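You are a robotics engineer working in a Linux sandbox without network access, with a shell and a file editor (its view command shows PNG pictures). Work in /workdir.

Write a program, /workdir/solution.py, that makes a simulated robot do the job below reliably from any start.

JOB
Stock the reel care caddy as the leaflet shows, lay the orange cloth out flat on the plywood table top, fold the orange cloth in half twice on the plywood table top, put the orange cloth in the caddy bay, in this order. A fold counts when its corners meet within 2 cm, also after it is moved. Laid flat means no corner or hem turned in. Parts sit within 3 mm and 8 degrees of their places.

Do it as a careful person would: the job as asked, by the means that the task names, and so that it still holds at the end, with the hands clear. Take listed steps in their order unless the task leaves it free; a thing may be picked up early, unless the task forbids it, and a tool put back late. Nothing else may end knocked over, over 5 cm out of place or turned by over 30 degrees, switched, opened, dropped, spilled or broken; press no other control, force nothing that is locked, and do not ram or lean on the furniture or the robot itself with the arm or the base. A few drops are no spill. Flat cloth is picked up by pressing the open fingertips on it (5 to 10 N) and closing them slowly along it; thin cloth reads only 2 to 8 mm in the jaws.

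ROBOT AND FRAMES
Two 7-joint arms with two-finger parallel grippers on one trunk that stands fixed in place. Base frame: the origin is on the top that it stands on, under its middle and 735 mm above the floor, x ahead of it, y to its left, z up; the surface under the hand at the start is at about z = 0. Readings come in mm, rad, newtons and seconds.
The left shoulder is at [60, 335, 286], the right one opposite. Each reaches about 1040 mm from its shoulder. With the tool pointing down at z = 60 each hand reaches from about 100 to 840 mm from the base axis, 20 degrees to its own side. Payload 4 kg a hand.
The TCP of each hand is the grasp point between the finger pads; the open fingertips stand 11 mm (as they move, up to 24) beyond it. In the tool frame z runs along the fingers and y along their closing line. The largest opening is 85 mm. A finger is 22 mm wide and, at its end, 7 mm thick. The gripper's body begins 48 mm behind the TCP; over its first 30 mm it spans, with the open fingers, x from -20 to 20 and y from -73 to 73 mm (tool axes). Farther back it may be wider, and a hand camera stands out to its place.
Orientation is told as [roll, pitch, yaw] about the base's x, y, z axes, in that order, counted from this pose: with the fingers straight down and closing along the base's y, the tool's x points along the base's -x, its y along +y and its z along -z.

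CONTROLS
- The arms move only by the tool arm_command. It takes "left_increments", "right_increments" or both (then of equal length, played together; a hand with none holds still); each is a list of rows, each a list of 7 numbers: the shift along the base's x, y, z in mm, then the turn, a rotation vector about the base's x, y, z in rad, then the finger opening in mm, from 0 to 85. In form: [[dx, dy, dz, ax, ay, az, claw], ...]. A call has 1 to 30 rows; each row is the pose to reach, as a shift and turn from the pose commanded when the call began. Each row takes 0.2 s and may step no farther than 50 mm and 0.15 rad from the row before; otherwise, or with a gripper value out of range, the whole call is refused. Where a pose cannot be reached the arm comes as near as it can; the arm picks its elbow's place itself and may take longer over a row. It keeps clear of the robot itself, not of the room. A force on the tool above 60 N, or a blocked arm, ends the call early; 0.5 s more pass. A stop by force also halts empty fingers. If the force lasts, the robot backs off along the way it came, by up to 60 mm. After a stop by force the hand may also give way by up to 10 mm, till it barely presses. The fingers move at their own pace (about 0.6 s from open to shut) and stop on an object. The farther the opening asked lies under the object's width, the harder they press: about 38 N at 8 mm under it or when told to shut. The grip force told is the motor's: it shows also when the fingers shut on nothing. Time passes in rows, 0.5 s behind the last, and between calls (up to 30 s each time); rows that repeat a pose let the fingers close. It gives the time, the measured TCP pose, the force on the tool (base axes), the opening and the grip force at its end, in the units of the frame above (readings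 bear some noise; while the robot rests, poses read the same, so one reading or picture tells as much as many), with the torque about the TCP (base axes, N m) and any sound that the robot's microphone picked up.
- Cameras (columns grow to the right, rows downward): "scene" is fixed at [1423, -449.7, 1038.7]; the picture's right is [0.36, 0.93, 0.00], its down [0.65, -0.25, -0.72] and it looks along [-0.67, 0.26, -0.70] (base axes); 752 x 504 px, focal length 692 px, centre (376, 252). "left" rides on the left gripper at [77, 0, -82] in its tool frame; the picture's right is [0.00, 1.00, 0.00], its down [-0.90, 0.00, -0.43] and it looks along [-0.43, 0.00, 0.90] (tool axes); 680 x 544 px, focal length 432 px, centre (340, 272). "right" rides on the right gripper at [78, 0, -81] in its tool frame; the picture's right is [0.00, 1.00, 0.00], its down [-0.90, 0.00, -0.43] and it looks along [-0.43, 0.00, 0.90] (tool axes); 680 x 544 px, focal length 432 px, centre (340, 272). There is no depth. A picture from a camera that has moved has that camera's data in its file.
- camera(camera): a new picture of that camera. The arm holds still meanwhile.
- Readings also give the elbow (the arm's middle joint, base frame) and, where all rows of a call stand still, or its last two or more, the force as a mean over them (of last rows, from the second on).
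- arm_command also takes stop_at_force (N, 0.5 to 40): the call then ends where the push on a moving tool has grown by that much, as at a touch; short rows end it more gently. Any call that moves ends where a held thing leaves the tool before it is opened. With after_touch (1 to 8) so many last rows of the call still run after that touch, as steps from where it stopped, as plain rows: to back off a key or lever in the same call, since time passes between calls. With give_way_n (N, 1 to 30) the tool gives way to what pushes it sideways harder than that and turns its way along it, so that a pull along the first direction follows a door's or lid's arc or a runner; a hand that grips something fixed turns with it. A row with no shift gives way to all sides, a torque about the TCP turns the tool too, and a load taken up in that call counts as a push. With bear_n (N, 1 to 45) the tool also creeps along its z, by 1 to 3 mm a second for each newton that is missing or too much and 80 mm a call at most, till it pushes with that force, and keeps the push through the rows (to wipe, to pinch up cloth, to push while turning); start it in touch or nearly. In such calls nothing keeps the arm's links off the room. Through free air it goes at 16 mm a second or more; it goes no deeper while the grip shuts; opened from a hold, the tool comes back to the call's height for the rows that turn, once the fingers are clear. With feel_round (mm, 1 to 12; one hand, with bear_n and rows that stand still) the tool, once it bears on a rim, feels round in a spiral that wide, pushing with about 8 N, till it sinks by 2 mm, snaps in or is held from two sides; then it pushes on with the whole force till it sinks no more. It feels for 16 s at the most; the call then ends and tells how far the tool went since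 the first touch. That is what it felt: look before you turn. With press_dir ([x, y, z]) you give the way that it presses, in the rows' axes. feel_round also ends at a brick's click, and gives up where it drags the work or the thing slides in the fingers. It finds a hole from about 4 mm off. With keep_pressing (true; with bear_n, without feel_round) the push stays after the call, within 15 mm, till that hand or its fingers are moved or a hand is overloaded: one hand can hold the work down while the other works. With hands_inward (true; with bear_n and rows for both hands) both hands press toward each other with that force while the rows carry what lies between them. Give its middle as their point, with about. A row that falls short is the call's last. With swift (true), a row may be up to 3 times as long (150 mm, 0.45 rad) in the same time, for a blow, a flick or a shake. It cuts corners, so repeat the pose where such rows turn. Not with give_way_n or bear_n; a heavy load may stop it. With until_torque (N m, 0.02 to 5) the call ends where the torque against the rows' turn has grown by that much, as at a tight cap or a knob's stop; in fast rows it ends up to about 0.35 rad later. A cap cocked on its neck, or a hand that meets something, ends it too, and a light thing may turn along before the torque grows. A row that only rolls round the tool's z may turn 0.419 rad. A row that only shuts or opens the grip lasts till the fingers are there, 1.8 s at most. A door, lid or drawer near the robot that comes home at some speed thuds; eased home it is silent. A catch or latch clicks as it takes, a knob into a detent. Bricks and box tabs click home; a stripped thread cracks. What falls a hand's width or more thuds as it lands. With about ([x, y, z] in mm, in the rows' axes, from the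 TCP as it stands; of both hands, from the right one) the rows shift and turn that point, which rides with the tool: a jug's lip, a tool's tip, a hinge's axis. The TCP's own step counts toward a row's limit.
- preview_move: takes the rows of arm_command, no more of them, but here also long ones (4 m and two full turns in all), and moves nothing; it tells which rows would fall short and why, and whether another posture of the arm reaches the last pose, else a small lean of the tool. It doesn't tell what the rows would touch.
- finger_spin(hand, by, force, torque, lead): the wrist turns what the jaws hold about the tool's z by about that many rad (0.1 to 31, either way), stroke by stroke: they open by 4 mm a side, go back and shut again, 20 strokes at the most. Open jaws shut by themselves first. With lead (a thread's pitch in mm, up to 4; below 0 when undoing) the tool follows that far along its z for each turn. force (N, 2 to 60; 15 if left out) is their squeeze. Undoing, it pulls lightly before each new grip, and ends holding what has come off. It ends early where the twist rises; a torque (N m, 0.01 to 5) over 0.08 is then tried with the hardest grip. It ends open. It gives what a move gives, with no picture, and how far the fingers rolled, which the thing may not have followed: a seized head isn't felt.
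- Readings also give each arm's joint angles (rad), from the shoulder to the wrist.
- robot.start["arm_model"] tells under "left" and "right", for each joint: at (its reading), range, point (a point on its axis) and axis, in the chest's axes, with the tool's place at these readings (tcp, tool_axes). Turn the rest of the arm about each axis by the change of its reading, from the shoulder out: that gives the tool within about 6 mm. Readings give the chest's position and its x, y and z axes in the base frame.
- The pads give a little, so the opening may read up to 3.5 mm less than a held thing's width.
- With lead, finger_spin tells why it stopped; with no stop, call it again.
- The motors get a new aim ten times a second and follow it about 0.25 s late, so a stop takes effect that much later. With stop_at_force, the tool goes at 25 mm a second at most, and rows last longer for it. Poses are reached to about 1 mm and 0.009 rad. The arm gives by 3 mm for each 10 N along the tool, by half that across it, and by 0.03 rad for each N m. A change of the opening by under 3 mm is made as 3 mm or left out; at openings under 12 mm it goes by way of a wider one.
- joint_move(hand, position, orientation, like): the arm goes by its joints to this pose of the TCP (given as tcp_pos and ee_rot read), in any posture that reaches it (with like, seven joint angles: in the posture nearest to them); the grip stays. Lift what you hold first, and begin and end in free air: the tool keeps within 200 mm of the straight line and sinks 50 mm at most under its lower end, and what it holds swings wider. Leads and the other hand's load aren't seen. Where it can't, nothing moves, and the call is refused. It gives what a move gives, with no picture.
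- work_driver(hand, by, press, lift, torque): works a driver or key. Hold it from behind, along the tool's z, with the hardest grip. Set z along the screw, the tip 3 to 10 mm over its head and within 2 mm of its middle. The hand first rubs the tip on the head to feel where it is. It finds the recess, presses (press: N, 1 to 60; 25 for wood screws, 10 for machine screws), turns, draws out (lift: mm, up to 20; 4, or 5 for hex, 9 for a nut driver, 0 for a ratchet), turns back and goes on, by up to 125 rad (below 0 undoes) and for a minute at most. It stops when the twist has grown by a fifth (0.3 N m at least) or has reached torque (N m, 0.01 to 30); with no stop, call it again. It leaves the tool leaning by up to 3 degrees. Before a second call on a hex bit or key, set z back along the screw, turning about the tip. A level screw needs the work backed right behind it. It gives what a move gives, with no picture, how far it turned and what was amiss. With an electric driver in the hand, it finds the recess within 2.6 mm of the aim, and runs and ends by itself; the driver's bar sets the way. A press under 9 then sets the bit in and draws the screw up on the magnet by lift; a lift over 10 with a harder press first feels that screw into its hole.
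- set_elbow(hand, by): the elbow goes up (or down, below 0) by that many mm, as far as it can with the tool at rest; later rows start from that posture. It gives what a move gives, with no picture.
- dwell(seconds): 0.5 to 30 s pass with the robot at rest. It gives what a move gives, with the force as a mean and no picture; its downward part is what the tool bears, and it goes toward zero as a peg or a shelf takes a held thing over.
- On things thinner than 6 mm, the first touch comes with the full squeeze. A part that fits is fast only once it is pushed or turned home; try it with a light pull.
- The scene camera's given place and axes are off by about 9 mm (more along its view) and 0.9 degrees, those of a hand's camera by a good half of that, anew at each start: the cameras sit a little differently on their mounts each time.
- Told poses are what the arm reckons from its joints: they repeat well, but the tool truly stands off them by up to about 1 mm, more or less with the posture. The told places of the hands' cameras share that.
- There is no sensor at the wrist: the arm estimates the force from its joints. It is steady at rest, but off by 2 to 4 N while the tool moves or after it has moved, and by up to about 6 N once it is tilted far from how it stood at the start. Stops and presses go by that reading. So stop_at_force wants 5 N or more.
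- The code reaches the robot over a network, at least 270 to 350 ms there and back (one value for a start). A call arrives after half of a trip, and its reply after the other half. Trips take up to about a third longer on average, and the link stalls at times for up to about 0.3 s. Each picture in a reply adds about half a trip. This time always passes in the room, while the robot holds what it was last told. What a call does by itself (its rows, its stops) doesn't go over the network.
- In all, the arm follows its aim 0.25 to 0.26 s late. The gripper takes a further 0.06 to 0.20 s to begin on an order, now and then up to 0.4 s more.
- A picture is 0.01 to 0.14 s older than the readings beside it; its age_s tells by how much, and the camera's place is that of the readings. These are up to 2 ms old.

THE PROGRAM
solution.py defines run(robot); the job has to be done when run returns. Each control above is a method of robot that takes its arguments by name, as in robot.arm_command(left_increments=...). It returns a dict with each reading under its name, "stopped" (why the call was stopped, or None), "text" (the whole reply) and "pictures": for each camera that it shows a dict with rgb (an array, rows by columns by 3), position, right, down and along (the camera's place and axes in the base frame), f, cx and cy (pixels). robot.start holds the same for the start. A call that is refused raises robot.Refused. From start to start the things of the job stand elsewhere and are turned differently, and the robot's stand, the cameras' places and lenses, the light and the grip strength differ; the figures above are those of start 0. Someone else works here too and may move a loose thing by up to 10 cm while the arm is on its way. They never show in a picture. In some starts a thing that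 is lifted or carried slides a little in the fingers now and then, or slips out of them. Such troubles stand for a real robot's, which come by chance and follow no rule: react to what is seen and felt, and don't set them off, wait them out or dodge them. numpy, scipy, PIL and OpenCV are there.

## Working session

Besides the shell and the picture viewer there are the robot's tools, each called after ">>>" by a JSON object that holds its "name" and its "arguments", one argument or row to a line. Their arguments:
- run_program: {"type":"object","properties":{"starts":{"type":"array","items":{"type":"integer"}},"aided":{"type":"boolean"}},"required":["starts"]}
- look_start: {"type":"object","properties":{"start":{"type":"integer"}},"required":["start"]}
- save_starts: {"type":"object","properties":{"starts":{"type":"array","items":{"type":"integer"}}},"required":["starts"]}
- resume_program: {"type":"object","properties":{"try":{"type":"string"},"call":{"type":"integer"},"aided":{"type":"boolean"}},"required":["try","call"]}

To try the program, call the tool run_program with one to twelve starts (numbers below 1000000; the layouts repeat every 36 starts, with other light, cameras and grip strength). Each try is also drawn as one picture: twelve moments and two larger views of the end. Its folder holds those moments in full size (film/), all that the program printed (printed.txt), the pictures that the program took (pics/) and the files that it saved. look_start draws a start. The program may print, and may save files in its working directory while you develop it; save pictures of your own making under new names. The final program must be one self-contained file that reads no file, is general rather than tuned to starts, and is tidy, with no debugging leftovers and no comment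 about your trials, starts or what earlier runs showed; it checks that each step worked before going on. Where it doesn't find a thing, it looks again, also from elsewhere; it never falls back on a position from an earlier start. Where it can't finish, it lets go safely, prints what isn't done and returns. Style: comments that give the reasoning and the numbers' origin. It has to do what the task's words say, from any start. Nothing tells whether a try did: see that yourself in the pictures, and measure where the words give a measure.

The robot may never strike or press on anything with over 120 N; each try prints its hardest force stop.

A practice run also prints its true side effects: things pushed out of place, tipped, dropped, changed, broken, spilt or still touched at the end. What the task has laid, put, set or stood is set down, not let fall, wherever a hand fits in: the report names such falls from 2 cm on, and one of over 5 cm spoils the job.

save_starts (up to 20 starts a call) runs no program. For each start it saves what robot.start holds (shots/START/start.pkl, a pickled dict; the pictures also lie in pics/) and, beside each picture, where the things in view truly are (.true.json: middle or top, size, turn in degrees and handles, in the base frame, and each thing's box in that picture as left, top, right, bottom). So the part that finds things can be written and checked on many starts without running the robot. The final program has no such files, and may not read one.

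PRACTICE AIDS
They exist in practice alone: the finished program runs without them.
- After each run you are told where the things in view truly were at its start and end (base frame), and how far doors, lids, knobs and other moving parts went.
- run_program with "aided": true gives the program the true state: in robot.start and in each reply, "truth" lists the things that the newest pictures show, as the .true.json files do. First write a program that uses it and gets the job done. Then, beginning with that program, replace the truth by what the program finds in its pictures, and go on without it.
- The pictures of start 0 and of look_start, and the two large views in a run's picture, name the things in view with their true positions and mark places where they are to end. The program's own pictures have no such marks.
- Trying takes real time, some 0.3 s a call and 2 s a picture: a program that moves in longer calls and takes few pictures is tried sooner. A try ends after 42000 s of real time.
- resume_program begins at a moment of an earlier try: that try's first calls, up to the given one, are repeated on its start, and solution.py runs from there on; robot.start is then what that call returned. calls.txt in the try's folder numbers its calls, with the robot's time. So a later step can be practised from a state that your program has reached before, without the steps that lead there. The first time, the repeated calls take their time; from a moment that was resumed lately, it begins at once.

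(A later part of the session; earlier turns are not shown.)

View /workdir/tmp/sheet0.jpg

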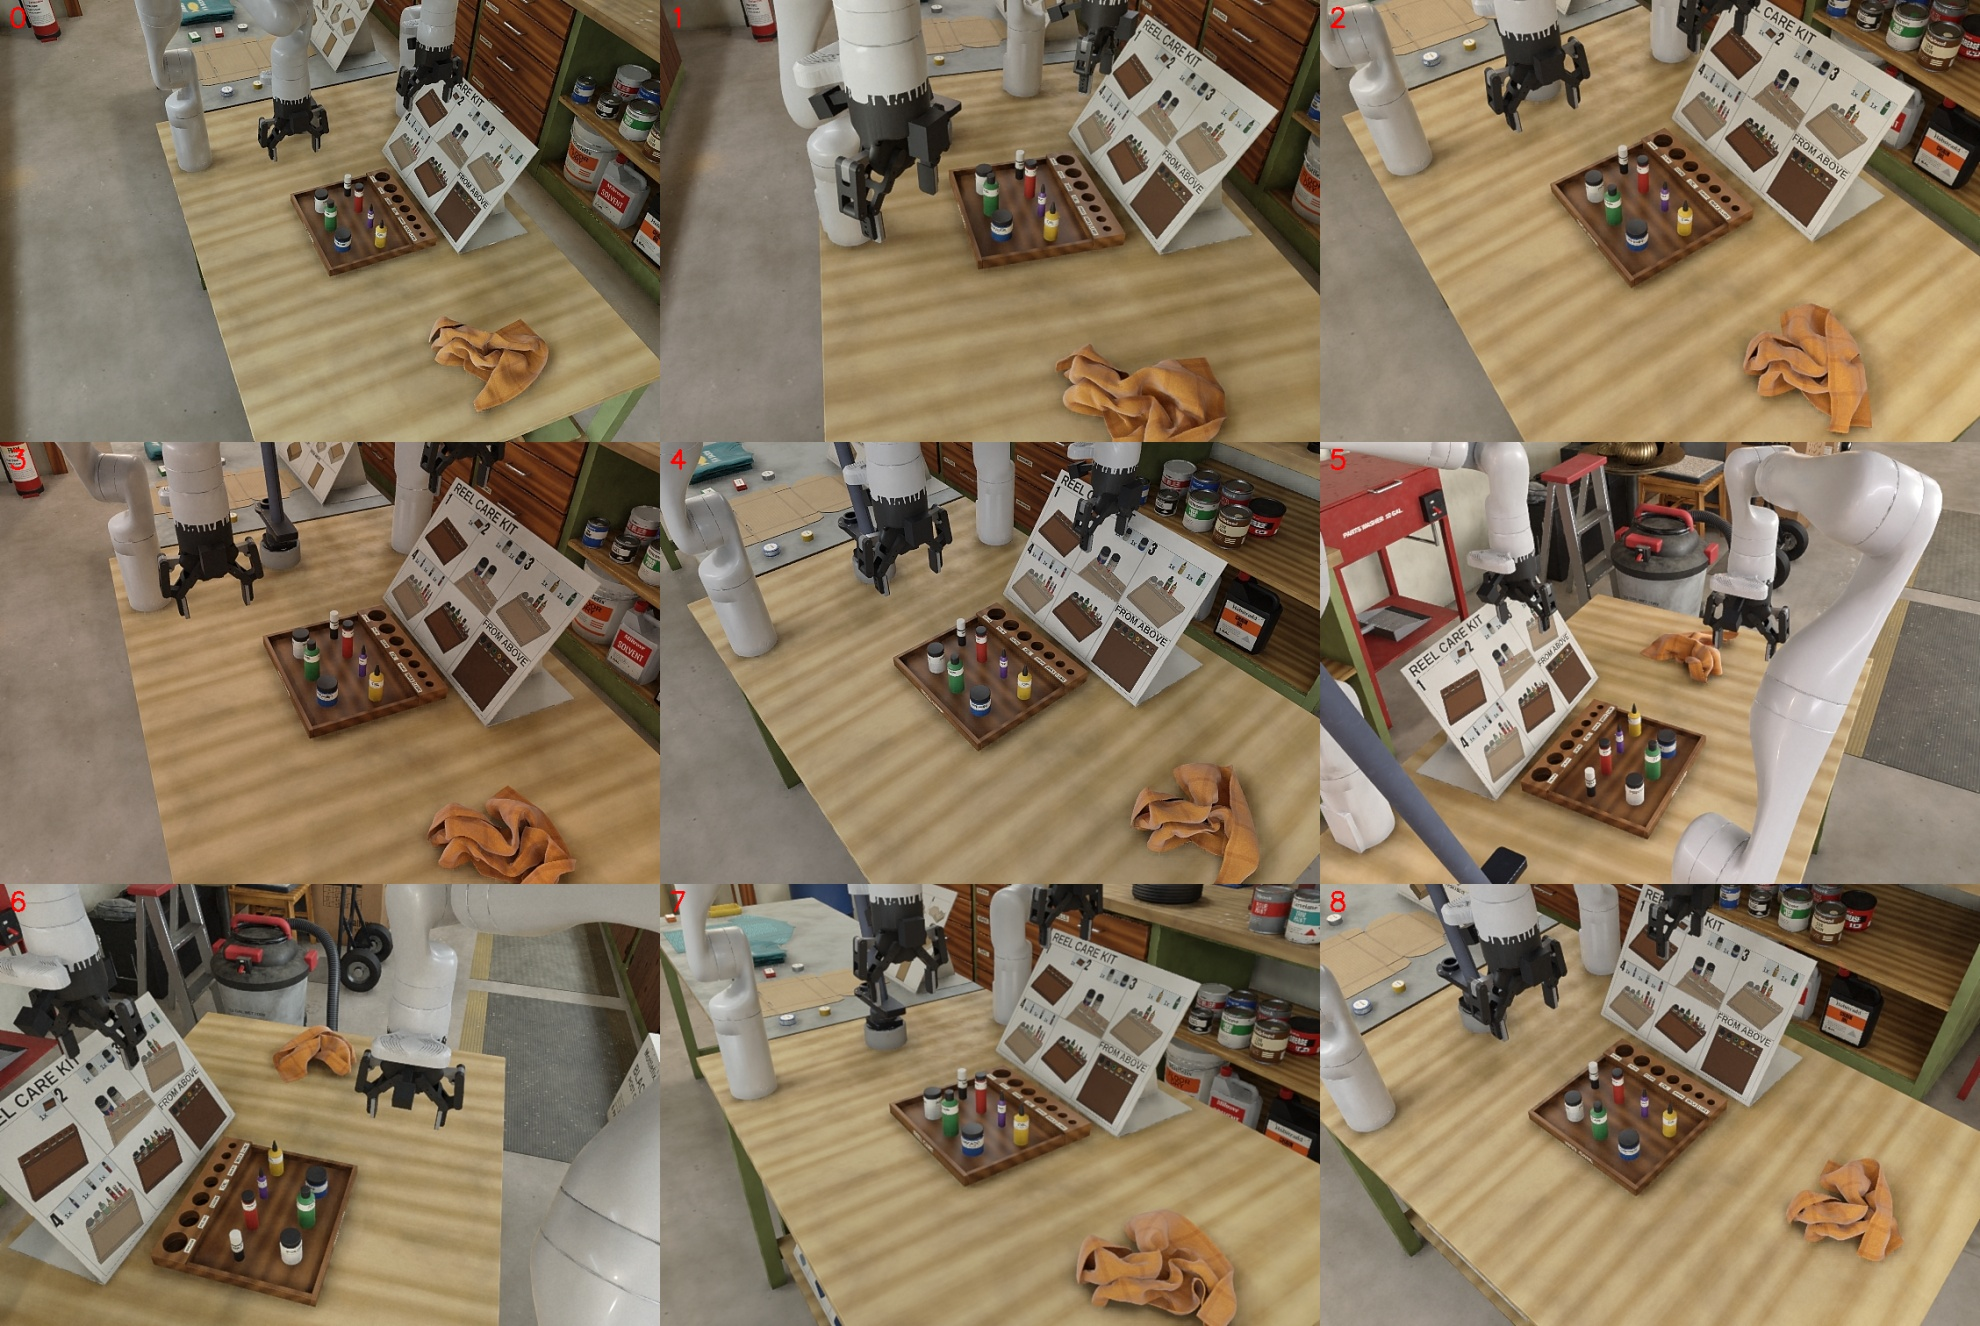

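View /workdir/tmp/sheet3.jpg

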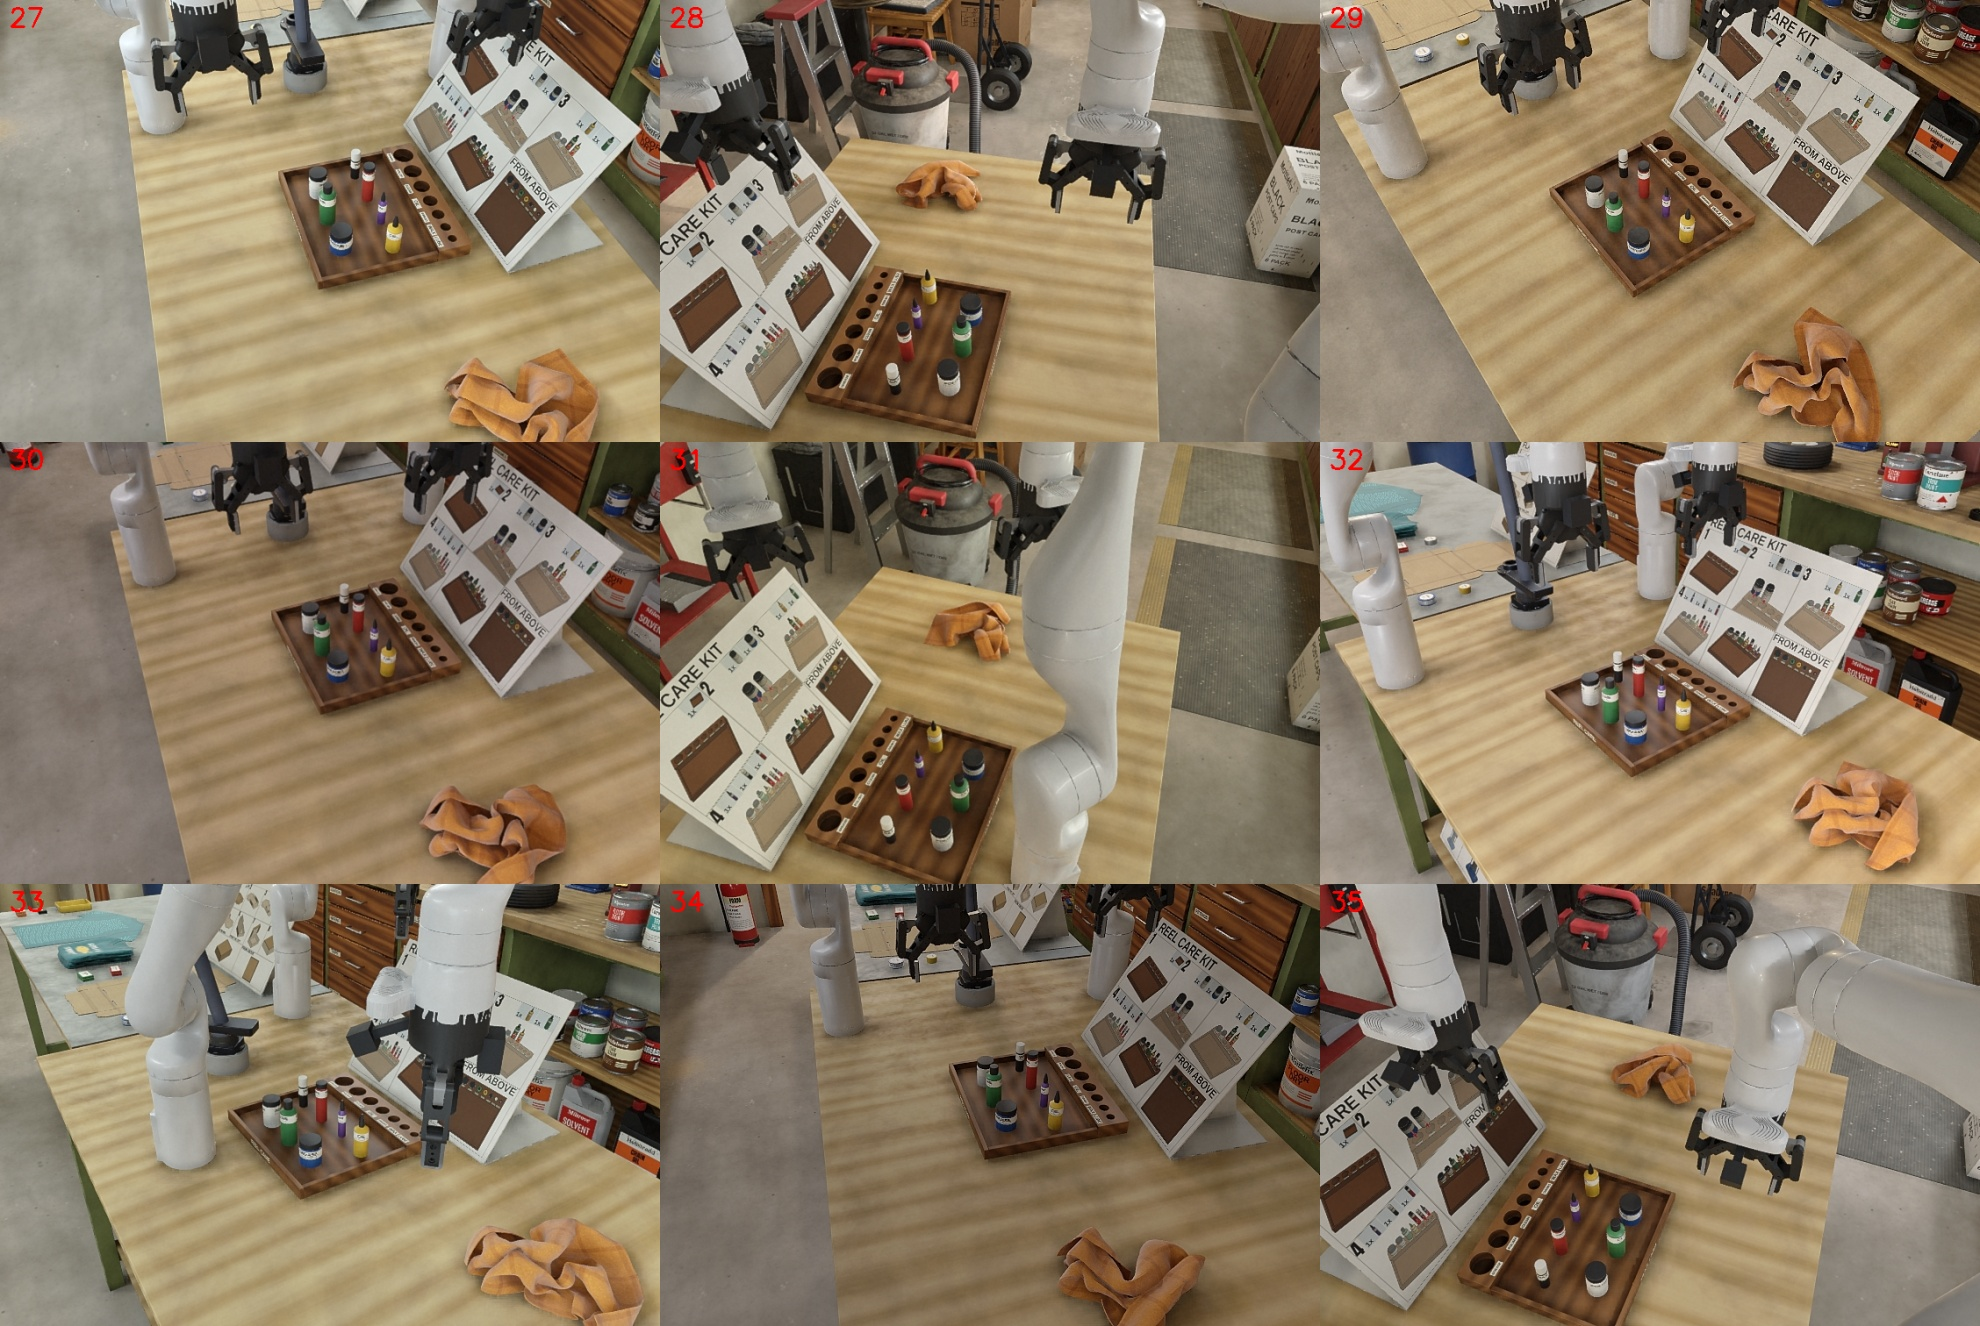

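```bash
cd /workdir; python3 -c "
import json,pickle,numpy as np
def truth(i):
    d={}
    for c in ['scene','left','right']:
        for x in json.load(open(f'shots/{i}/pics/000_{c}.true.json'))['things']: d[x['name']]=x
    return d
for i in range(40):
    d=truth(i)
    c=d['reel care caddy']
    a=np.radians(c['yaw']);R=np.array([[np.cos(a),np.sin(a)],[-np.sin(a),np.cos(a)]])
    s=''
    for n in ['grease jar','polish jar','cleaner bottle','reel oil bottle','swab tube','wax stick','graphite tube']:
        if n in d:
            p=R@(np.array(d[n]['centre'][:2])-c['centre'][:2]); s+=' %s(%d,%d)'%(n[:3],p[0],p[1])
            if i in (0,1,20): s+=str(d[n]['size'])
    if i>32: s+=str((c['centre'],c['yaw'],d['orange cloth']['centre']))
    print(i,s)
"
```

```text
0  gre(70,-75)[38.0, 38.0, 47.0] pol(-70,-75)[33.0, 33.0, 55.0] cle(0,-78)[29.0, 29.0, 87.0] ree(95,10)[25.0, 25.0, 81.0] swa(-32,8)[21.0, 21.0, 82.0] wax(-95,5)[17.0, 17.0, 64.0] gra(32,12)[14.0, 14.0, 75.0]
1  gre(70,-74)[38.0, 38.0, 47.0] pol(-70,-74)[33.0, 33.0, 55.0] cle(0,-77)[29.0, 29.0, 87.0] ree(95,10)[25.0, 25.0, 81.0] swa(-31,7)[21.0, 21.0, 82.0] wax(-94,5)[17.0, 17.0, 64.0] gra(31,12)[14.0, 14.0, 75.0]
2  gre(70,-75) pol(-70,-75) cle(0,-78) ree(95,10) swa(-32,8) wax(-95,5) gra(32,12)
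3  gre(70,-75) pol(-70,-75) cle(0,-78) ree(95,10) swa(-32,8) wax(-95,5) gra(32,12)
4  gre(70,-75) pol(-70,-75) cle(0,-78) ree(95,10) swa(-32,8) wax(-95,5) gra(32,12)
5  gre(70,-75) pol(-70,-75) cle(0,-78) ree(95,10) swa(-32,8) wax(-95,5) gra(32,12)
6  gre(70,-75) pol(-70,-75) cle(0,-78) ree(95,10) swa(-32,8) wax(-95,5) gra(32,12)
7  gre(70,-75) pol(-70,-75) cle(0,-78) ree(95,10) swa(-32,8) wax(-95,5) gra(32,12)
8  gre(70,-75) pol(-70,-75) cle(0,-78) ree(95,10) swa(-32,8) wax(-95,5) gra(32,12)
9  gre(70,-75) pol(-70,-75) cle(0,-78) ree(95,10) swa(-32,8) wax(-95,5) gra(32,12)
10  gre(70,-75) pol(-70,-75) cle(0,-78) ree(95,10) swa(-32,8) wax(-95,5) gra(32,12)
11  gre(70,-75) pol(-70,-75) cle(0,-78) ree(95,10) swa(-32,8) wax(-95,5) gra(32,12)
12  gre(70,-75) pol(-70,-75) cle(0,-78) ree(95,10) swa(-32,8) wax(-95,5) gra(32,12)
13  gre(70,-75) pol(-70,-75) cle(0,-78) ree(95,10) swa(-32,8) wax(-95,5) gra(32,12)
14  gre(70,-75) pol(-70,-75) cle(0,-78) ree(95,10) swa(-32,8) wax(-95,5) gra(32,12)
15  gre(70,-74) pol(-70,-74) cle(0,-77) ree(95,10) swa(-31,7) wax(-94,5) gra(31,12)
16  gre(70,-75) pol(-70,-75) cle(0,-78) ree(95,10) swa(-32,8) wax(-95,5) gra(32,12)
17  gre(70,-75) pol(-70,-75) cle(0,-78) ree(95,10) swa(-32,8) wax(-95,5) gra(32,12)
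18  gre(70,-75) pol(-70,-75) cle(0,-78) ree(95,10) swa(-32,8) wax(-95,5) gra(32,12)
19  gre(70,-74) pol(-70,-74) cle(0,-77) ree(95,10) swa(-31,7) wax(-94,5) gra(31,12)
20  gre(70,-75)[38.0, 38.0, 47.0] pol(-70,-75)[33.0, 33.0, 55.0] cle(0,-78)[29.0, 29.0, 87.0] ree(95,10)[25.0, 25.0, 81.0] swa(-32,8)[21.0, 21.0, 82.0] wax(-95,5)[17.0, 17.0, 64.0] gra(32,12)[14.0, 14.0, 75.0]
21  gre(70,-75) pol(-70,-75) cle(0,-78) ree(95,10) swa(-32,8) wax(-95,5) gra(32,12)
22  gre(70,-75) pol(-70,-75) cle(0,-78) ree(95,10) swa(-32,8) wax(-95,5) gra(32,12)
23  gre(70,-75) pol(-70,-75) cle(0,-78) ree(95,10) swa(-32,8) wax(-95,5) gra(32,12)
24  gre(70,-75) pol(-70,-75) cle(0,-78) ree(95,10) swa(-32,8) wax(-95,5) gra(32,12)
25  gre(70,-75) pol(-70,-75) cle(0,-78) ree(95,10) swa(-32,8) wax(-95,5) gra(32,12)
26  gre(70,-75) pol(-70,-75) cle(0,-78) ree(95,10) swa(-32,8) wax(-95,5) gra(32,12)
27  gre(70,-75) pol(-70,-75) cle(0,-78) ree(95,10) swa(-32,8) wax(-95,5) gra(32,12)
28  gre(70,-75) pol(-70,-75) cle(0,-78) ree(95,10) swa(-32,8) wax(-95,5) gra(32,12)
29  gre(70,-75) pol(-70,-75) cle(0,-78) ree(95,10) swa(-32,8) wax(-95,5) gra(32,12)
30  gre(70,-75) pol(-70,-75) cle(0,-78) ree(95,10) swa(-32,8) wax(-95,5) gra(32,12)
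31  gre(69,-74) pol(-70,-75) cle(0,-77) ree(94,9) swa(-31,7) wax(-95,4) gra(31,12)
32  gre(70,-75) pol(-70,-75) cle(0,-78) ree(95,10) swa(-32,8) wax(-95,5) gra(32,12)
33  gre(69,-74) pol(-70,-75) cle(0,-77) ree(94,9) swa(-31,7) wax(-95,4) gra(31,12)([278.0, -210.0, 14.0], -45.0, [649.0, -482.0, 20.0])
34  gre(70,-75) pol(-70,-75) cle(0,-78) ree(95,10) swa(-32,8) wax(-95,5) gra(32,12)([445.0, -2.0, 14.0], 0.0, [891.0, -26.0, 23.0])
35  gre(70,-75) pol(-70,-75) cle(0,-78) ree(95,10) swa(-32,8) wax(-95,5) gra(32,12)([445.0, -2.0, 14.0], 0.0, [889.0, -7.0, 22.0])
36  gre(70,-75) pol(-70,-75) cle(0,-78) ree(95,10) swa(-32,8) wax(-95,5) gra(32,12)([445.0, -2.0, 14.0], 0.0, [895.0, 69.0, 21.0])
37  gre(70,-74) pol(-70,-74) cle(0,-77) ree(95,10) swa(-31,7) wax(-94,5) gra(31,12)([313.0, -104.0, 14.0], -45.0, [638.0, -416.0, 19.0])
38  gre(70,-75) pol(-70,-75) cle(0,-78) ree(95,10) swa(-32,8) wax(-95,5) gra(32,12)([445.0, -2.0, 14.0], 0.0, [860.0, -2.0, 21.0])
39  gre(70,-75) pol(-70,-75) cle(0,-78) ree(95,10) swa(-32,8) wax(-95,5) gra(32,12)([445.0, -2.0, 14.0], 0.0, [885.0, 43.0, 22.0])
```

```bash
mkdir -p /workdir/dev; cd /workdir; cat > dev/lib0.py <<'EOF'
import time, json, pickle, os, sys
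import numpy as np, cv2
from scipy.spatial.transform import Rotation as Rot
np.set_printoptions(precision=1, suppress=True, linewidth=160)
R0 = np.diag([-1.0, 1.0, -1.0])
def rot_of(rpy): return Rot.from_euler('xyz', rpy).as_matrix() @ R0
def rpy_of(R): return Rot.from_matrix(R @ R0.T).as_euler('xyz')
def tool(yaw, tilt=0.0, toward=0.0):
    """yaw deg; the fingers lean by tilt deg toward the heading 'toward'"""
    a = np.radians(toward)
    return Rot.from_rotvec(np.radians(tilt) * np.array([np.sin(a), -np.cos(a), 0])).as_matrix() @ rot_of([0, 0, np.radians(yaw)])
class Bot:
    def __init__(s, robot):
        s.r = robot; s.last = robot.start; s.cmd = {}; s.log = []
        for h in ('left', 'right'):
            s.cmd[h] = [s.pos(h), s.rot(h), float(np.clip(s.last[h + '_gripper_width'], 0, 85))]
        s.t0 = time.time()
    def pos(s, h): return np.array(s.last[h + '_tcp_pos'], float)
    def rot(s, h): return rot_of(s.last[h + '_ee_rot'])
    def take(s, rep):
        s.last = {**s.last, **rep}
        return rep
    def sync(s, h): s.cmd[h][0] = s.pos(h); s.cmd[h][1] = s.rot(h)
    def play(s, paths, **kw):
        n = max(len(p) for p in paths.values())
        for h in paths: paths[h] = list(paths[h]) + [paths[h][-1]] * (n - len(paths[h]))
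        for i in range(0, n, 30):
            a = {}
            for h, path in paths.items():
                p0, Q0, _ = s.cmd[h]
                a[h + '_increments'] = [[*map(float, p - p0), *map(float, Rot.from_matrix(Q @ Q0.T).as_rotvec()), float(w)] for p, Q, w in path[i:i + 30]]
            rep = s.take(s.r.arm_command(**a, **kw))
            for h, path in paths.items():
                p, Q, w = path[i:i + 30][-1]
                s.cmd[h] = [np.array(p, float), Q, w]
                if rep['stopped'] or 'bear_n' in kw: s.sync(h)
            if rep['stopped']: break
        return rep
    def path(s, h, pts, step=40, astep=0.13, start=None):
        p0, Q0, w0 = start or s.cmd[h]; out = []
        for pt in pts:
            p, Q, w = pt[:3]
            p = p0 if p is None else np.array(p, float); Q = Q0 if Q is None else Q; w = w0 if w is None else w
            rv = Rot.from_matrix(Q @ Q0.T).as_rotvec()
            n = pt[3] if len(pt) > 3 else max(1, int(np.ceil(max(np.linalg.norm(p - p0) / step, np.linalg.norm(rv) / astep))))
            for k in range(1, n + 1):
                t = k / n
                out.append((p0 + t * (p - p0), Rot.from_rotvec(t * rv).as_matrix() @ Q0, w0 + t * (w - w0)))
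            p0, Q0, w0 = p, Q, w
        return out
    def go(s, h, *pts, step=40, **kw):
        return s.play({h: s.path(h, pts, step)}, **kw)
    def jm(s, h, p, Q, **kw):
        rep = s.take(s.r.joint_move(hand=h, position=[float(v) for v in p], orientation=[float(v) for v in rpy_of(Q)], **kw)); s.sync(h); return rep
    def shot(s, cam, name=None):
        rep = s.take(s.r.camera(camera=cam)); pic = dict(rep['pictures'][cam])
        pic['truth'] = rep.get('truth'); pic['cam'] = cam
        if cam != 'scene': pic['tcp'] = s.pos(cam); pic['R'] = s.rot(cam)
        if name: pickle.dump(pic, open(name + '.pkl', 'wb'))
        return pic
    def say(s, tag, h='right'):
        l = s.last
        print(f"[{time.time()-s.t0:.0f}s real, {l['clock']:.1f}s] {tag}: pos", s.pos(h), 'cmd', s.cmd[h][0], 'rpy', np.degrees(l[h + '_ee_rot']), 'F', l[h + '_force'], 'w', l[h + '_gripper_width'], l[h + '_grip_force'], 'q', l[h + '_joint angles'], 'stop', l['stopped'], flush=True)
    def cloth(s):
        for t in s.last.get('truth') or []:
            if 'cloth' in t['name']: return t
EOF
cat > dev/e1.py <<'EOF'
def run(robot):
    b = Bot(robot)
    print(os.getcwd(), os.listdir('.'), os.path.exists('/workdir/dev'), os.cpu_count())
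    print(type(robot.start.get('truth')))
    rep = b.go('left', ([300, 330, 450], None, None)); b.say('left up', 'left')
    print(rep['text'], list(rep.keys()), list(rep['pictures'].keys()))
    rep = b.go('right', ([400, -120, 300], None, None)); b.say('r')
    rep = b.jm('right', [500, -20, 300], tool(180, 10, 0)); b.say('jm'); print(rep['text'])
    b.shot('right', 'a0')
    b.go('right', ([500, 105, 170], tool(180, 10, 0), None)); b.say('rack')
    b.shot('right', 'a1')
    b.go('right', ([445, 20, 250], tool(180, 0, 0), None), ([430, 60, 250], tool(110, 20, 90), None), ([430, 60, 250], tool(90, 60, 90), None)); b.say('leaf')
    b.shot('right', 'a2')
    b.go('right', ([500, -50, 350], tool(180, 20, 0), None), ([800, 0, 300], tool(180, 45, 15), None)); b.say('cloth')
    b.shot('right', 'a3')
    b.shot('scene', 'a4')
    b.say('end')
EOF
cat dev/lib0.py dev/e1.py > solution.py
```

```text
(no output)
```

>>> {"name": "run_program", "arguments": {
  "starts": [0],
  "aided": true
}}

```text
start 0: the program ran to its end; ended at 28 s after 11 calls; force stops 0; side effects: none; picture: runs/004_start0/film.png
truly, at the start (base frame, mm): grease jar middle [515.0, -77.0, 32.0], turned 42.0 degrees; polish jar middle [375.0, -77.0, 36.0], turned -42.0 degrees; cleaner bottle middle [445.0, -80.0, 52.0], turned 0.0 degrees; reel oil bottle middle [540.0, 8.0, 49.0], turned 57.0 degrees; swab tube middle [413.0, 6.0, 49.0], turned -19.0 degrees; wax stick middle [350.0, 3.0, 40.0], turned -57.0 degrees; graphite tube middle [477.0, 10.0, 46.0], turned 19.0 degrees; orange cloth middle [895.0, 69.0, 21.0], its own corners [[830.0, -16.0, 7.0], [904.0, 41.0, 1.0], [997.0, -5.0, 10.0], [840.0, 196.0, 1.0]], 29% lying open; plywood table top top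 [445.0, -2.0, 0.0], turned 0.0 degrees; caddy bay top [445.0, -28.0, 8.0], turned 0.0 degrees; caddy leaflet middle [418.0, 261.0, 133.0], turned 0.0 degrees; reel care caddy middle [445.0, -2.0, 14.0], turned 0.0 degrees
truly, at the end (base frame, mm): grease jar middle [515.0, -77.0, 32.0], turned 42.0 degrees; polish jar middle [375.0, -77.0, 36.0], turned -42.0 degrees; cleaner bottle middle [445.0, -80.0, 52.0], turned 0.0 degrees; reel oil bottle middle [540.0, 8.0, 49.0], turned 57.0 degrees; swab tube middle [413.0, 6.0, 49.0], turned -19.0 degrees; wax stick middle [350.0, 3.0, 40.0], turned -57.0 degrees; graphite tube middle [477.0, 10.0, 46.0], turned 19.0 degrees; orange cloth middle [895.0, 69.0, 21.0], its own corners [[830.0, -16.0, 7.0], [904.0, 41.0, 1.0], [997.0, -5.0, 10.0], [840.0, 196.0, 1.0]], 29% lying open; plywood table top top [445.0, -2.0, 0.0], turned 0.0 degrees; caddy bay top [445.0, -28.0, 8.0], turned 0.0 degrees; caddy leaflet middle [418.0, 261.0, 133.0], turned 0.0 degrees
oint angles: [-0.084, 0.382, -0.717, 1.667, 0.269, 1.194, 2.442]
right_elbow: [212.1, -350.0, 678.1]
left joints allow a turn about the tool's z of: [0.0, -6.283]
chest position: [-0.0, -0.2, 285.8]
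chest axes: [[1.0, 0.0, 0.0], [0.0, 1.0, 0.0], [0.0, 0.0, 1.0]] ['stopped', 'text', 'clock', 'left_tcp_pos', 'left_ee_rot', 'left_force', 'left_ft_torque', 'left_gripper_width', 'left_grip_force', 'left_joint angles', 'left_elbow', 'right_tcp_pos', 'right_ee_rot', 'right_force', 'right_ft_torque', 'right_gripper_width', 'right_grip_force', 'right_joint angles', 'right_elbow', "left joints allow a turn about the tool's z of", 'chest position', 'chest axes', 'truth', 'pictures'] []
[8s real, 3.9s] r: pos [ 399.6 -120.   300.1] cmd [ 400. -120.  300.] rpy [-0.1 -0.2  0. ] F [0.9, 1.7, 1.6] w 85.0 0.1 q [-0.007, 0.314, -0.754, 1.599, 0.225, 1.314, 2.361] stop None
[25s real, 13.2s] jm: pos [499.9 -20.1 300. ] cmd [499.9 -20.1 300. ] rpy [   0.     9.9 -179.8] F [-1.5, 0.1, 1.5] w 85.0 0.1 q [0.984, 0.482, 0.517, 1.312, -0.152, 1.255, -0.494] stop None
clock: 13.2
left_tcp_pos: [300.4, 330.1, 449.4]
left_ee_rot: [0.0, 0.0, -0.002]
left_force: [-0.8, -0.7, -2.7]
left_ft_torque: [0.11, -0.22, -0.09]
left_gripper_width: 85.0
left_grip_force: 0.1
left_joint angles: [0.368, -0.18, 0.281, 1.557, 0.051, 1.759, 3.061]
left_elbow: [-6.9, 361.9, 699.9]
right_tcp_pos: [499.9, -20.1, 300.0]
right_ee_rot: [0.0, 0.173, -3.138]
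right_force: [-1.5, 0.1, 1.5]
right_ft_torque: [0.04, -0.26, 0.21]
right_gripper_width: 85.0
right_grip_force: 0.1
right_joint angles: [0.984, 0.482, 0.517, 1.312, -0.152, 1.255, -0.494]
right_elbow: [175.0, -169.0, 657.0]
chest position: [-0.0, -0.2, 285.8]
chest axes: [[1.0, 0.0, 0.0], [0.0, 1.0, 0.0], [0.0, 0.0, 1.0]]
[31s real, 15.5s] rack: pos [500.7 105.8 169.9] cmd [500. 105. 170.] rpy [  0.1  10.3 179.7] F [-0.4, 0.3, 1.3] w 85.0 0.0 q [1.082, 0.787, 0.478, 1.201, -0.236, 1.089, -0.661] stop None
[42s real, 20.9s] leaf: pos [430.   59.9 250.6] cmd [430.  60. 250.] rpy [  0.5 -60.2  89.4] F [-0.8, 0.7, 1.5] w 85.0 0.0 q [0.606, 0.513, 0.401, 2.012, -1.543, 1.168, -0.752] stop None
[55s real, 27.0s] cloth: pos [799.9  -0.7 300.4] cmd [800.   0. 300.] rpy [-14.4  43.1 174.1] F [-0.7, 1.4, -0.4] w 85.0 0.1 q [0.674, 0.775, 0.435, 1.058, -0.262, 0.583, -0.319] stop None
[59s real, 27.0s] end: pos [799.9  -0.7 300.4] cmd [800.   0. 300.] rpy [-14.4  43.1 174.1] F [-0.7, 1.4, -0.4] w 85.0 0.1 q [0.674, 0.775, 0.435, 1.058, -0.262, 0.583, -0.319] stop None
```

```bash
cd /workdir; ls -R runs/004_start0 | head -60; head -30 runs/004_start0/printed.txt; cat runs/004_start0/calls.txt
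```

```text
runs/004_start0:
a0.pkl
a1.pkl
a2.pkl
a3.pkl
a4.pkl
calls.txt
film
film.png
pics
printed.txt
solution.py

runs/004_start0/film:
00_0s.png
01_0s.png
02_13s.png
03_13s.png
04_21s.png
05_21s.png
06_27s.png
07_27s.png
08_28s.png
09_28s.png
10_28s.png
11_28s.png

runs/004_start0/pics:
000_left.json
000_left.png
000_right.json
000_right.png
000_scene.json
000_scene.png
005_right.json
005_right.png
007_right.json
007_right.png
010_right.json
010_right.png
013_right.json
013_right.png
014_scene.json
014_scene.png
/workdir/runs/004_start0 ['.link', 'solution.py', 'printed.txt', 'pics'] True 2
<class 'list'>
[5s real, 2.7s] left up: pos [300.2 330.4 449.6] cmd [300. 330. 450.] rpy [-0.1 -0.1 -0.1] F [-0.9, -0.5, -2.8] w 85.0 0.0 q [0.37, -0.183, 0.286, 1.557, 0.051, 1.758, 3.063] stop None
clock: 2.7
left_tcp_pos: [300.2, 330.4, 449.6]
left_ee_rot: [-0.002, -0.002, -0.002]
left_force: [-0.9, -0.5, -2.8]
left_ft_torque: [0.08, -0.24, -0.09]
left_gripper_width: 85.0
left_grip_force: 0.0
left_joint angles: [0.37, -0.183, 0.286, 1.557, 0.051, 1.758, 3.063]
left_elbow: [-8.1, 362.2, 699.9]
right_tcp_pos: [432.6, -156.7, 254.3]
right_ee_rot: [-0.002, -0.002, 0.0]
right_force: [0.2, 0.1, 0.2]
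right_ft_torque: [-0.01, 0.01, -0.01]
right_gripper_width: 85.0
right_grip_force: 0.1
right_joint angles: [-0.084, 0.382, -0.717, 1.667, 0.269, 1.194, 2.442]
right_elbow: [212.1, -350.0, 678.1]
left joints allow a turn about the tool's z of: [0.0, -6.283]
chest position: [-0.0, -0.2, 285.8]
chest axes: [[1.0, 0.0, 0.0], [0.0, 1.0, 0.0], [0.0, 0.0, 1.0]] ['stopped', 'text', 'clock', 'left_tcp_pos', 'left_ee_rot', 'left_force', 'left_ft_torque', 'left_gripper_width', 'left_grip_force', 'left_joint angles', 'left_elbow', 'right_tcp_pos', 'right_ee_rot', 'right_force', 'right_ft_torque', 'right_gripper_width', 'right_grip_force', 'right_joint angles', 'right_elbow', "left joints allow a turn about the tool's z of", 'chest position', 'chest axes', 'truth', 'pictures'] []
[8s real, 3.9s] r: pos [ 399.6 -120.   300.1] cmd [ 400. -120.  300.] rpy [-0.1 -0.2  0. ] F [0.9, 1.7, 1.6] w 85.0 0.1 q [-0.007, 0.314, -0.754, 1.599, 0.225, 1.314, 2.361] stop None
[25s real, 13.2s] jm: pos [499.9 -20.1 300. ] cmd [499.9 -20.1 300. ] rpy [   0.     9.9 -179.8] F [-1.5, 0.1, 1.5] w 85.0 0.1 q [0.984, 0.482, 0.517, 1.312, -0.152, 1.255, -0.494] stop None
clock: 13.2
left_tcp_pos: [300.4, 330.1, 449.4]
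left_ee_rot: [0.0, 0.0, -0.002]
left_force: [-0.8, -0.7, -2.7]
left_ft_torque: [0.11, -0.22, -0.09]
1 2.7 s arm_command
2 3.9 s arm_command
3 13.2 s joint_move
4 13.5 s camera
5 15.5 s arm_command
6 15.8 s camera
7 20.9 s arm_command
8 21.2 s camera
9 27.0 s arm_command
10 27.3 s camera
11 27.8 s camera
```

View /workdir/runs/004_start0/film.png

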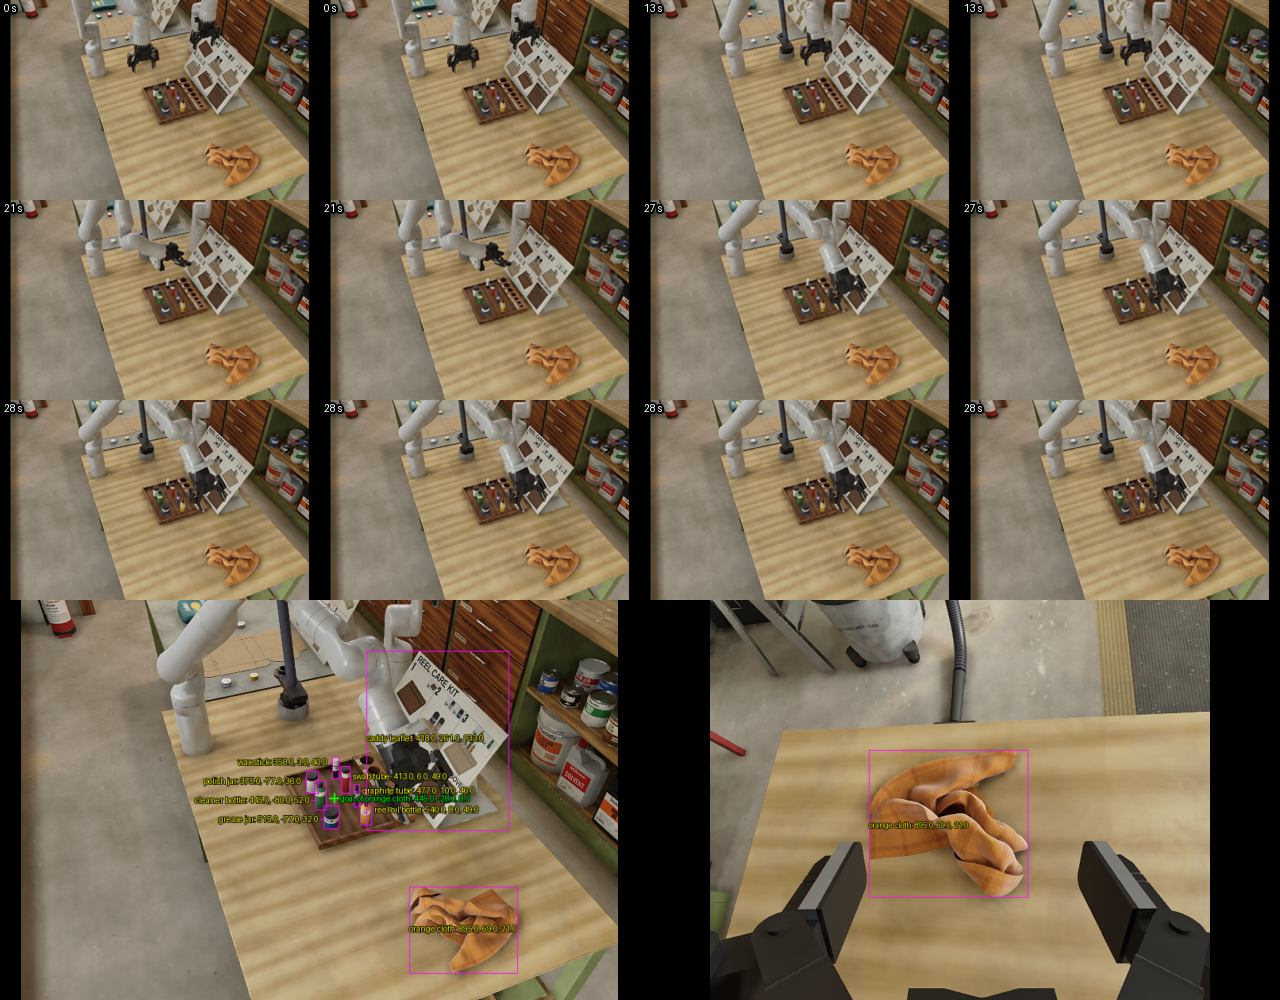

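```bash
cd /workdir; python3 -c "
import cv2,numpy as np
d='runs/004_start0/pics/'
ims=[cv2.resize(cv2.imread(d+n+'_right.png'),None,fx=1.4,fy=1.4,interpolation=cv2.INTER_CUBIC) for n in ['005','007','010','013']]
cv2.imwrite('tmp/v.jpg',np.vstack([np.hstack(ims[:2]),np.hstack(ims[2:])]),[1,92])
"
```

```text
(no output)
```

View /workdir/tmp/v.jpg

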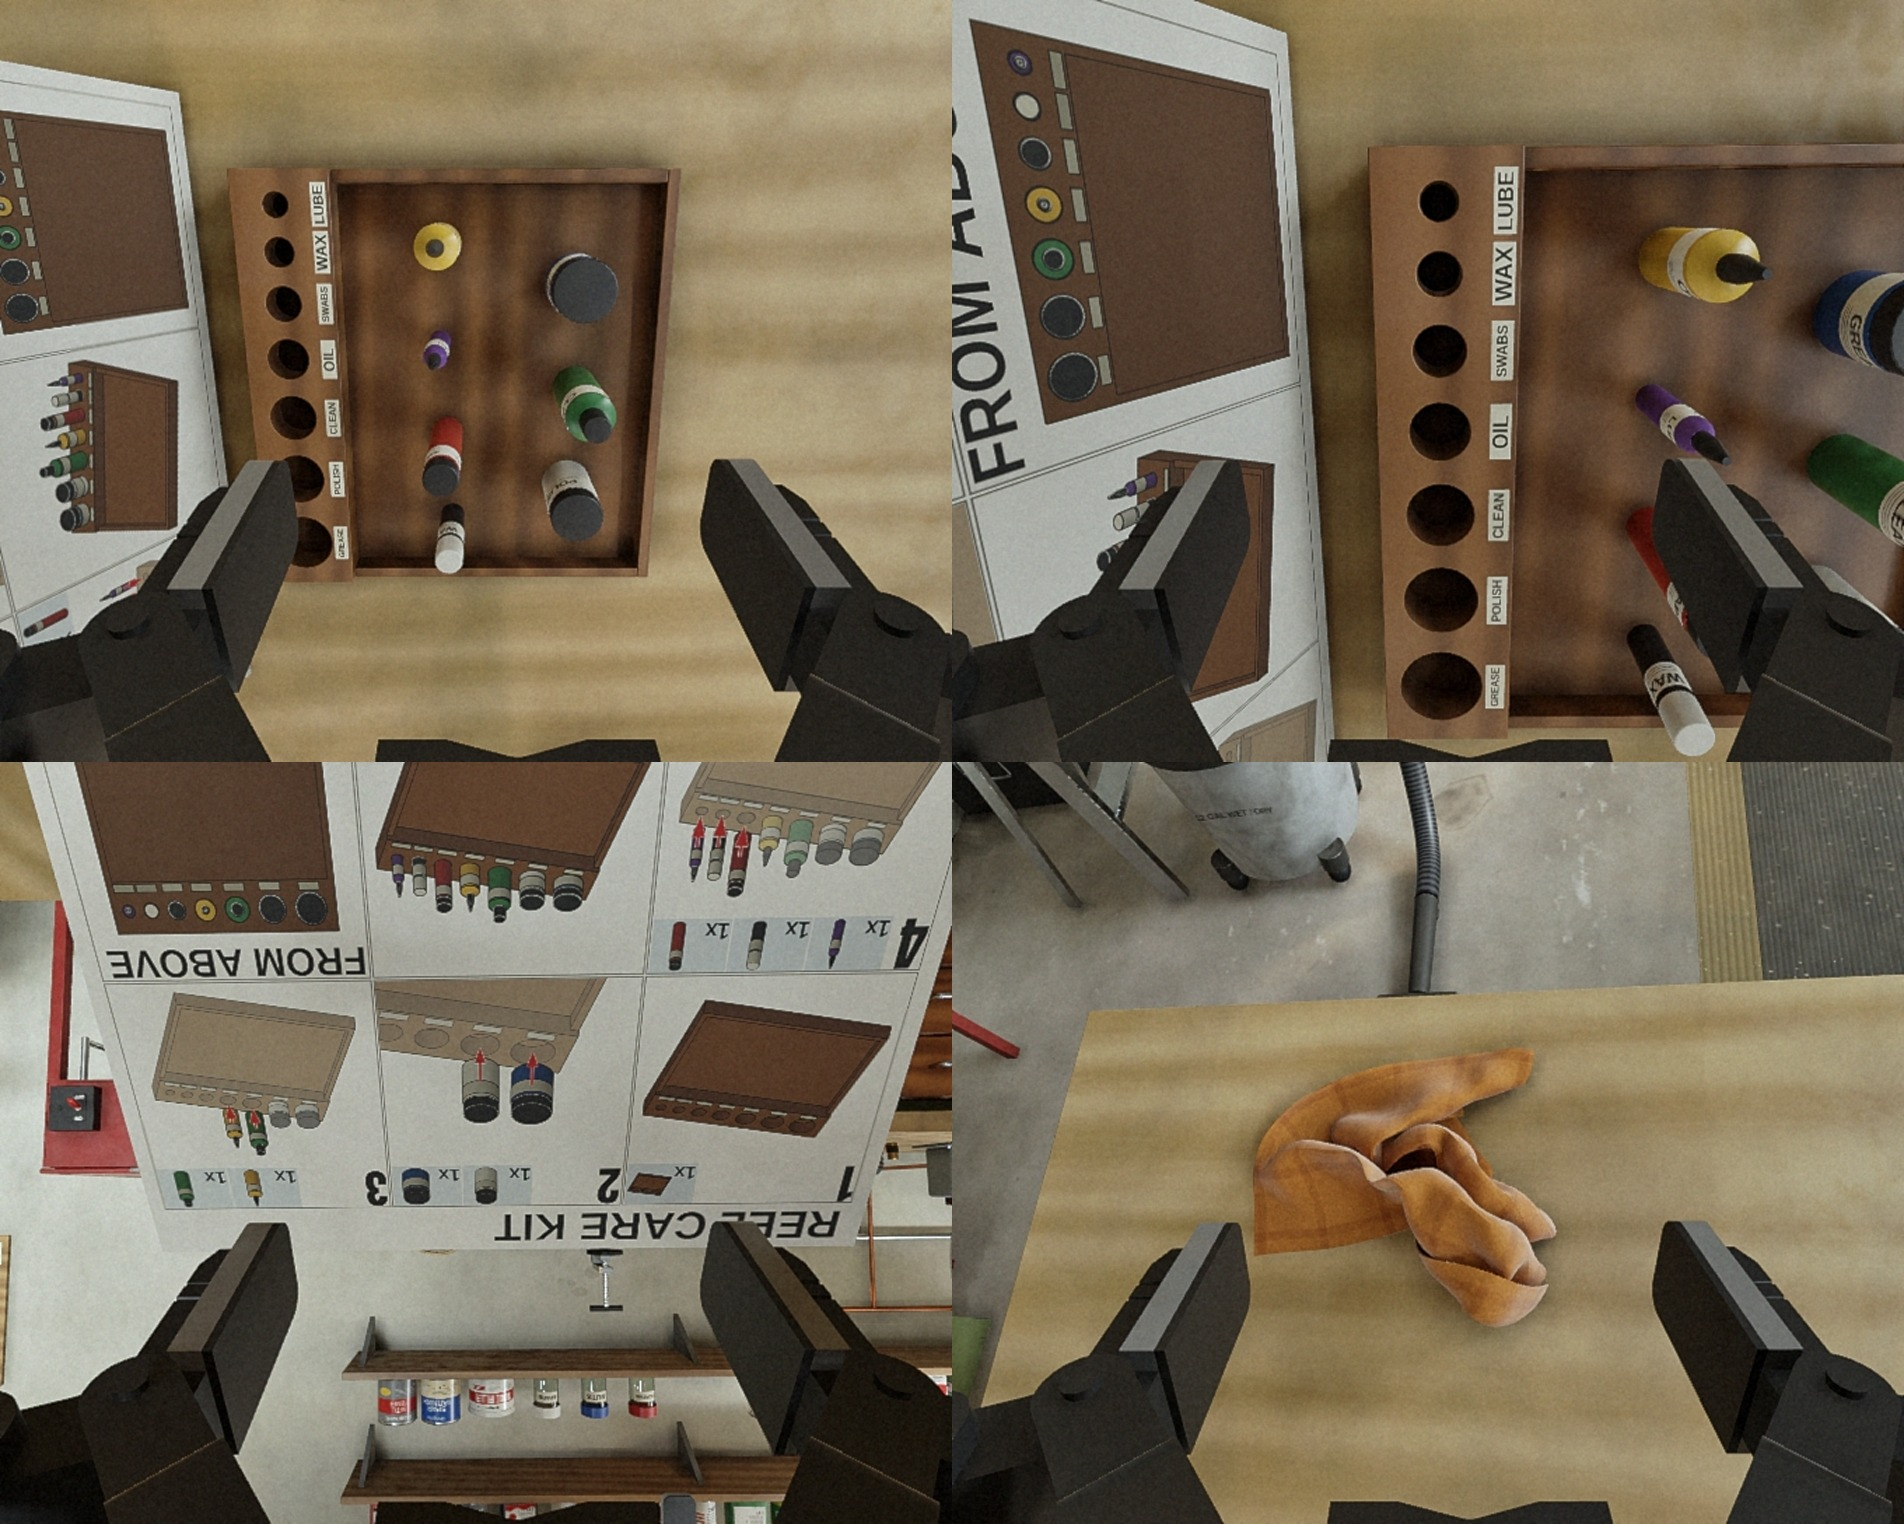

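```bash
cd /workdir; cat >> dev/lib0.py <<'EOF'
SH = {'left': np.array([60, 335, 286.]), 'right': np.array([60, -335, 286.])}
def reach_pose(h, p, yaw_off=0.0, min_tilt=0.0, L=700):
    d = np.array(p, float) - SH[h]; head = np.degrees(np.arctan2(d[1], d[0]))
    for t in np.arange(min_tilt, 100, 1.0):
        Q = tool(180 + head + yaw_off, t, head)
        if np.linalg.norm(p - 310 * Q[:, 2] - SH[h]) < L: break
    return Q
def look_pose(cam_pos, target, up=(0, 0, 1)):
    a = np.array(target, float) - cam_pos; a /= np.linalg.norm(a)
    r = np.cross(a, up); r /= np.linalg.norm(r); d = np.cross(a, r)
    C = np.array([[0, 1, 0], [-0.9025, 0, -0.4308], [-0.4308, 0, 0.9025]]).T
    Q = np.stack([r, d, a], 1) @ C.T
    u, _, vt = np.linalg.svd(Q); Q = u @ vt
    return np.array(cam_pos, float) - Q @ np.array([77.5, 0, -81.5]), Q
EOF
cat > dev/e2.py <<'EOF'
def run(robot):
    b = Bot(robot)
    c = [t for t in robot.start['truth'] if 'cloth' in t['name']][0]
    own = np.array(c['own_corners']); print(c)
    b.go('left', (b.pos('left') + [0, 0, 200], None, None))
    p, Q = look_pose(np.array([480, 150, 450.]), [700, -220, 250]); b.jm('left', p, Q); b.say('left view', 'left')
    b.jm('right', [600, -150, 300], tool(200, 20, 20)); b.say('jm')
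    hull = np.array(c['corners'])
    dist = np.min(np.linalg.norm(own[:, None] - hull[None], axis=2), axis=1) + own[:, 2] + 0.02 * np.linalg.norm(own - SH['right'], axis=1)
    k = int(np.argmin(dist)); g = own[k].copy()
    inw = np.array(c['centre']) - g; inw[2] = 0; inw /= np.linalg.norm(inw)
    g = g + 20 * inw; g[2] = 14
    Q = reach_pose('right', g, L=715)
    b.go('right', (g + [0, 0, 100] - 30 * Q[:, 2], Q, 50), (g + [0, 0, 15], Q, 50)); b.say('above')
    b.shot('right', 'a0'); b.shot('scene', 's0')
    b.go('right', (g + [0, 0, -12], Q, 50, 5), stop_at_force=6); b.say('touch')
    b.go('right', (None, None, 0, 8), (None, None, 0, 2)); b.say('closed')
    b.shot('right', 'a1'); print(b.cloth())
    t = np.array([700, -220, 470.]); Q2 = reach_pose('right', t, min_tilt=45)
    b.go('right', (g + [-60, -40, 150], Q, None), (t, Q2, None), (None, None, None, 5), step=30); b.say('lifted')
    b.shot('right', 'a2'); b.shot('left', 'l2'); b.shot('scene', 's2'); print(b.cloth())
    t1 = np.array([880, -100, 400.]); t2 = np.array([700, -250, 60.]); t3 = np.array([560, -330, 25.])
    b.go('right', (t1, reach_pose('right', t1, min_tilt=45), None), (t2, reach_pose('right', t2, min_tilt=10), None), (t3, reach_pose('right', t3), None), step=25); b.say('dragged')
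    b.go('right', (None, None, 60, 3), (t3 + [0, 0, 80], None, 85))
    p, Q = look_pose(np.array([700, -230, 450.]), [740, -230, 0], (1, 0, 0)); b.go('right', (p, Q, None)); b.say('look')
    b.shot('right', 'a3'); b.shot('left', 'l3'); b.shot('scene', 's3'); print(b.cloth())
    b.say('end')
EOF
cat dev/lib0.py dev/e2.py > solution.py
```

```text
(no output)
```

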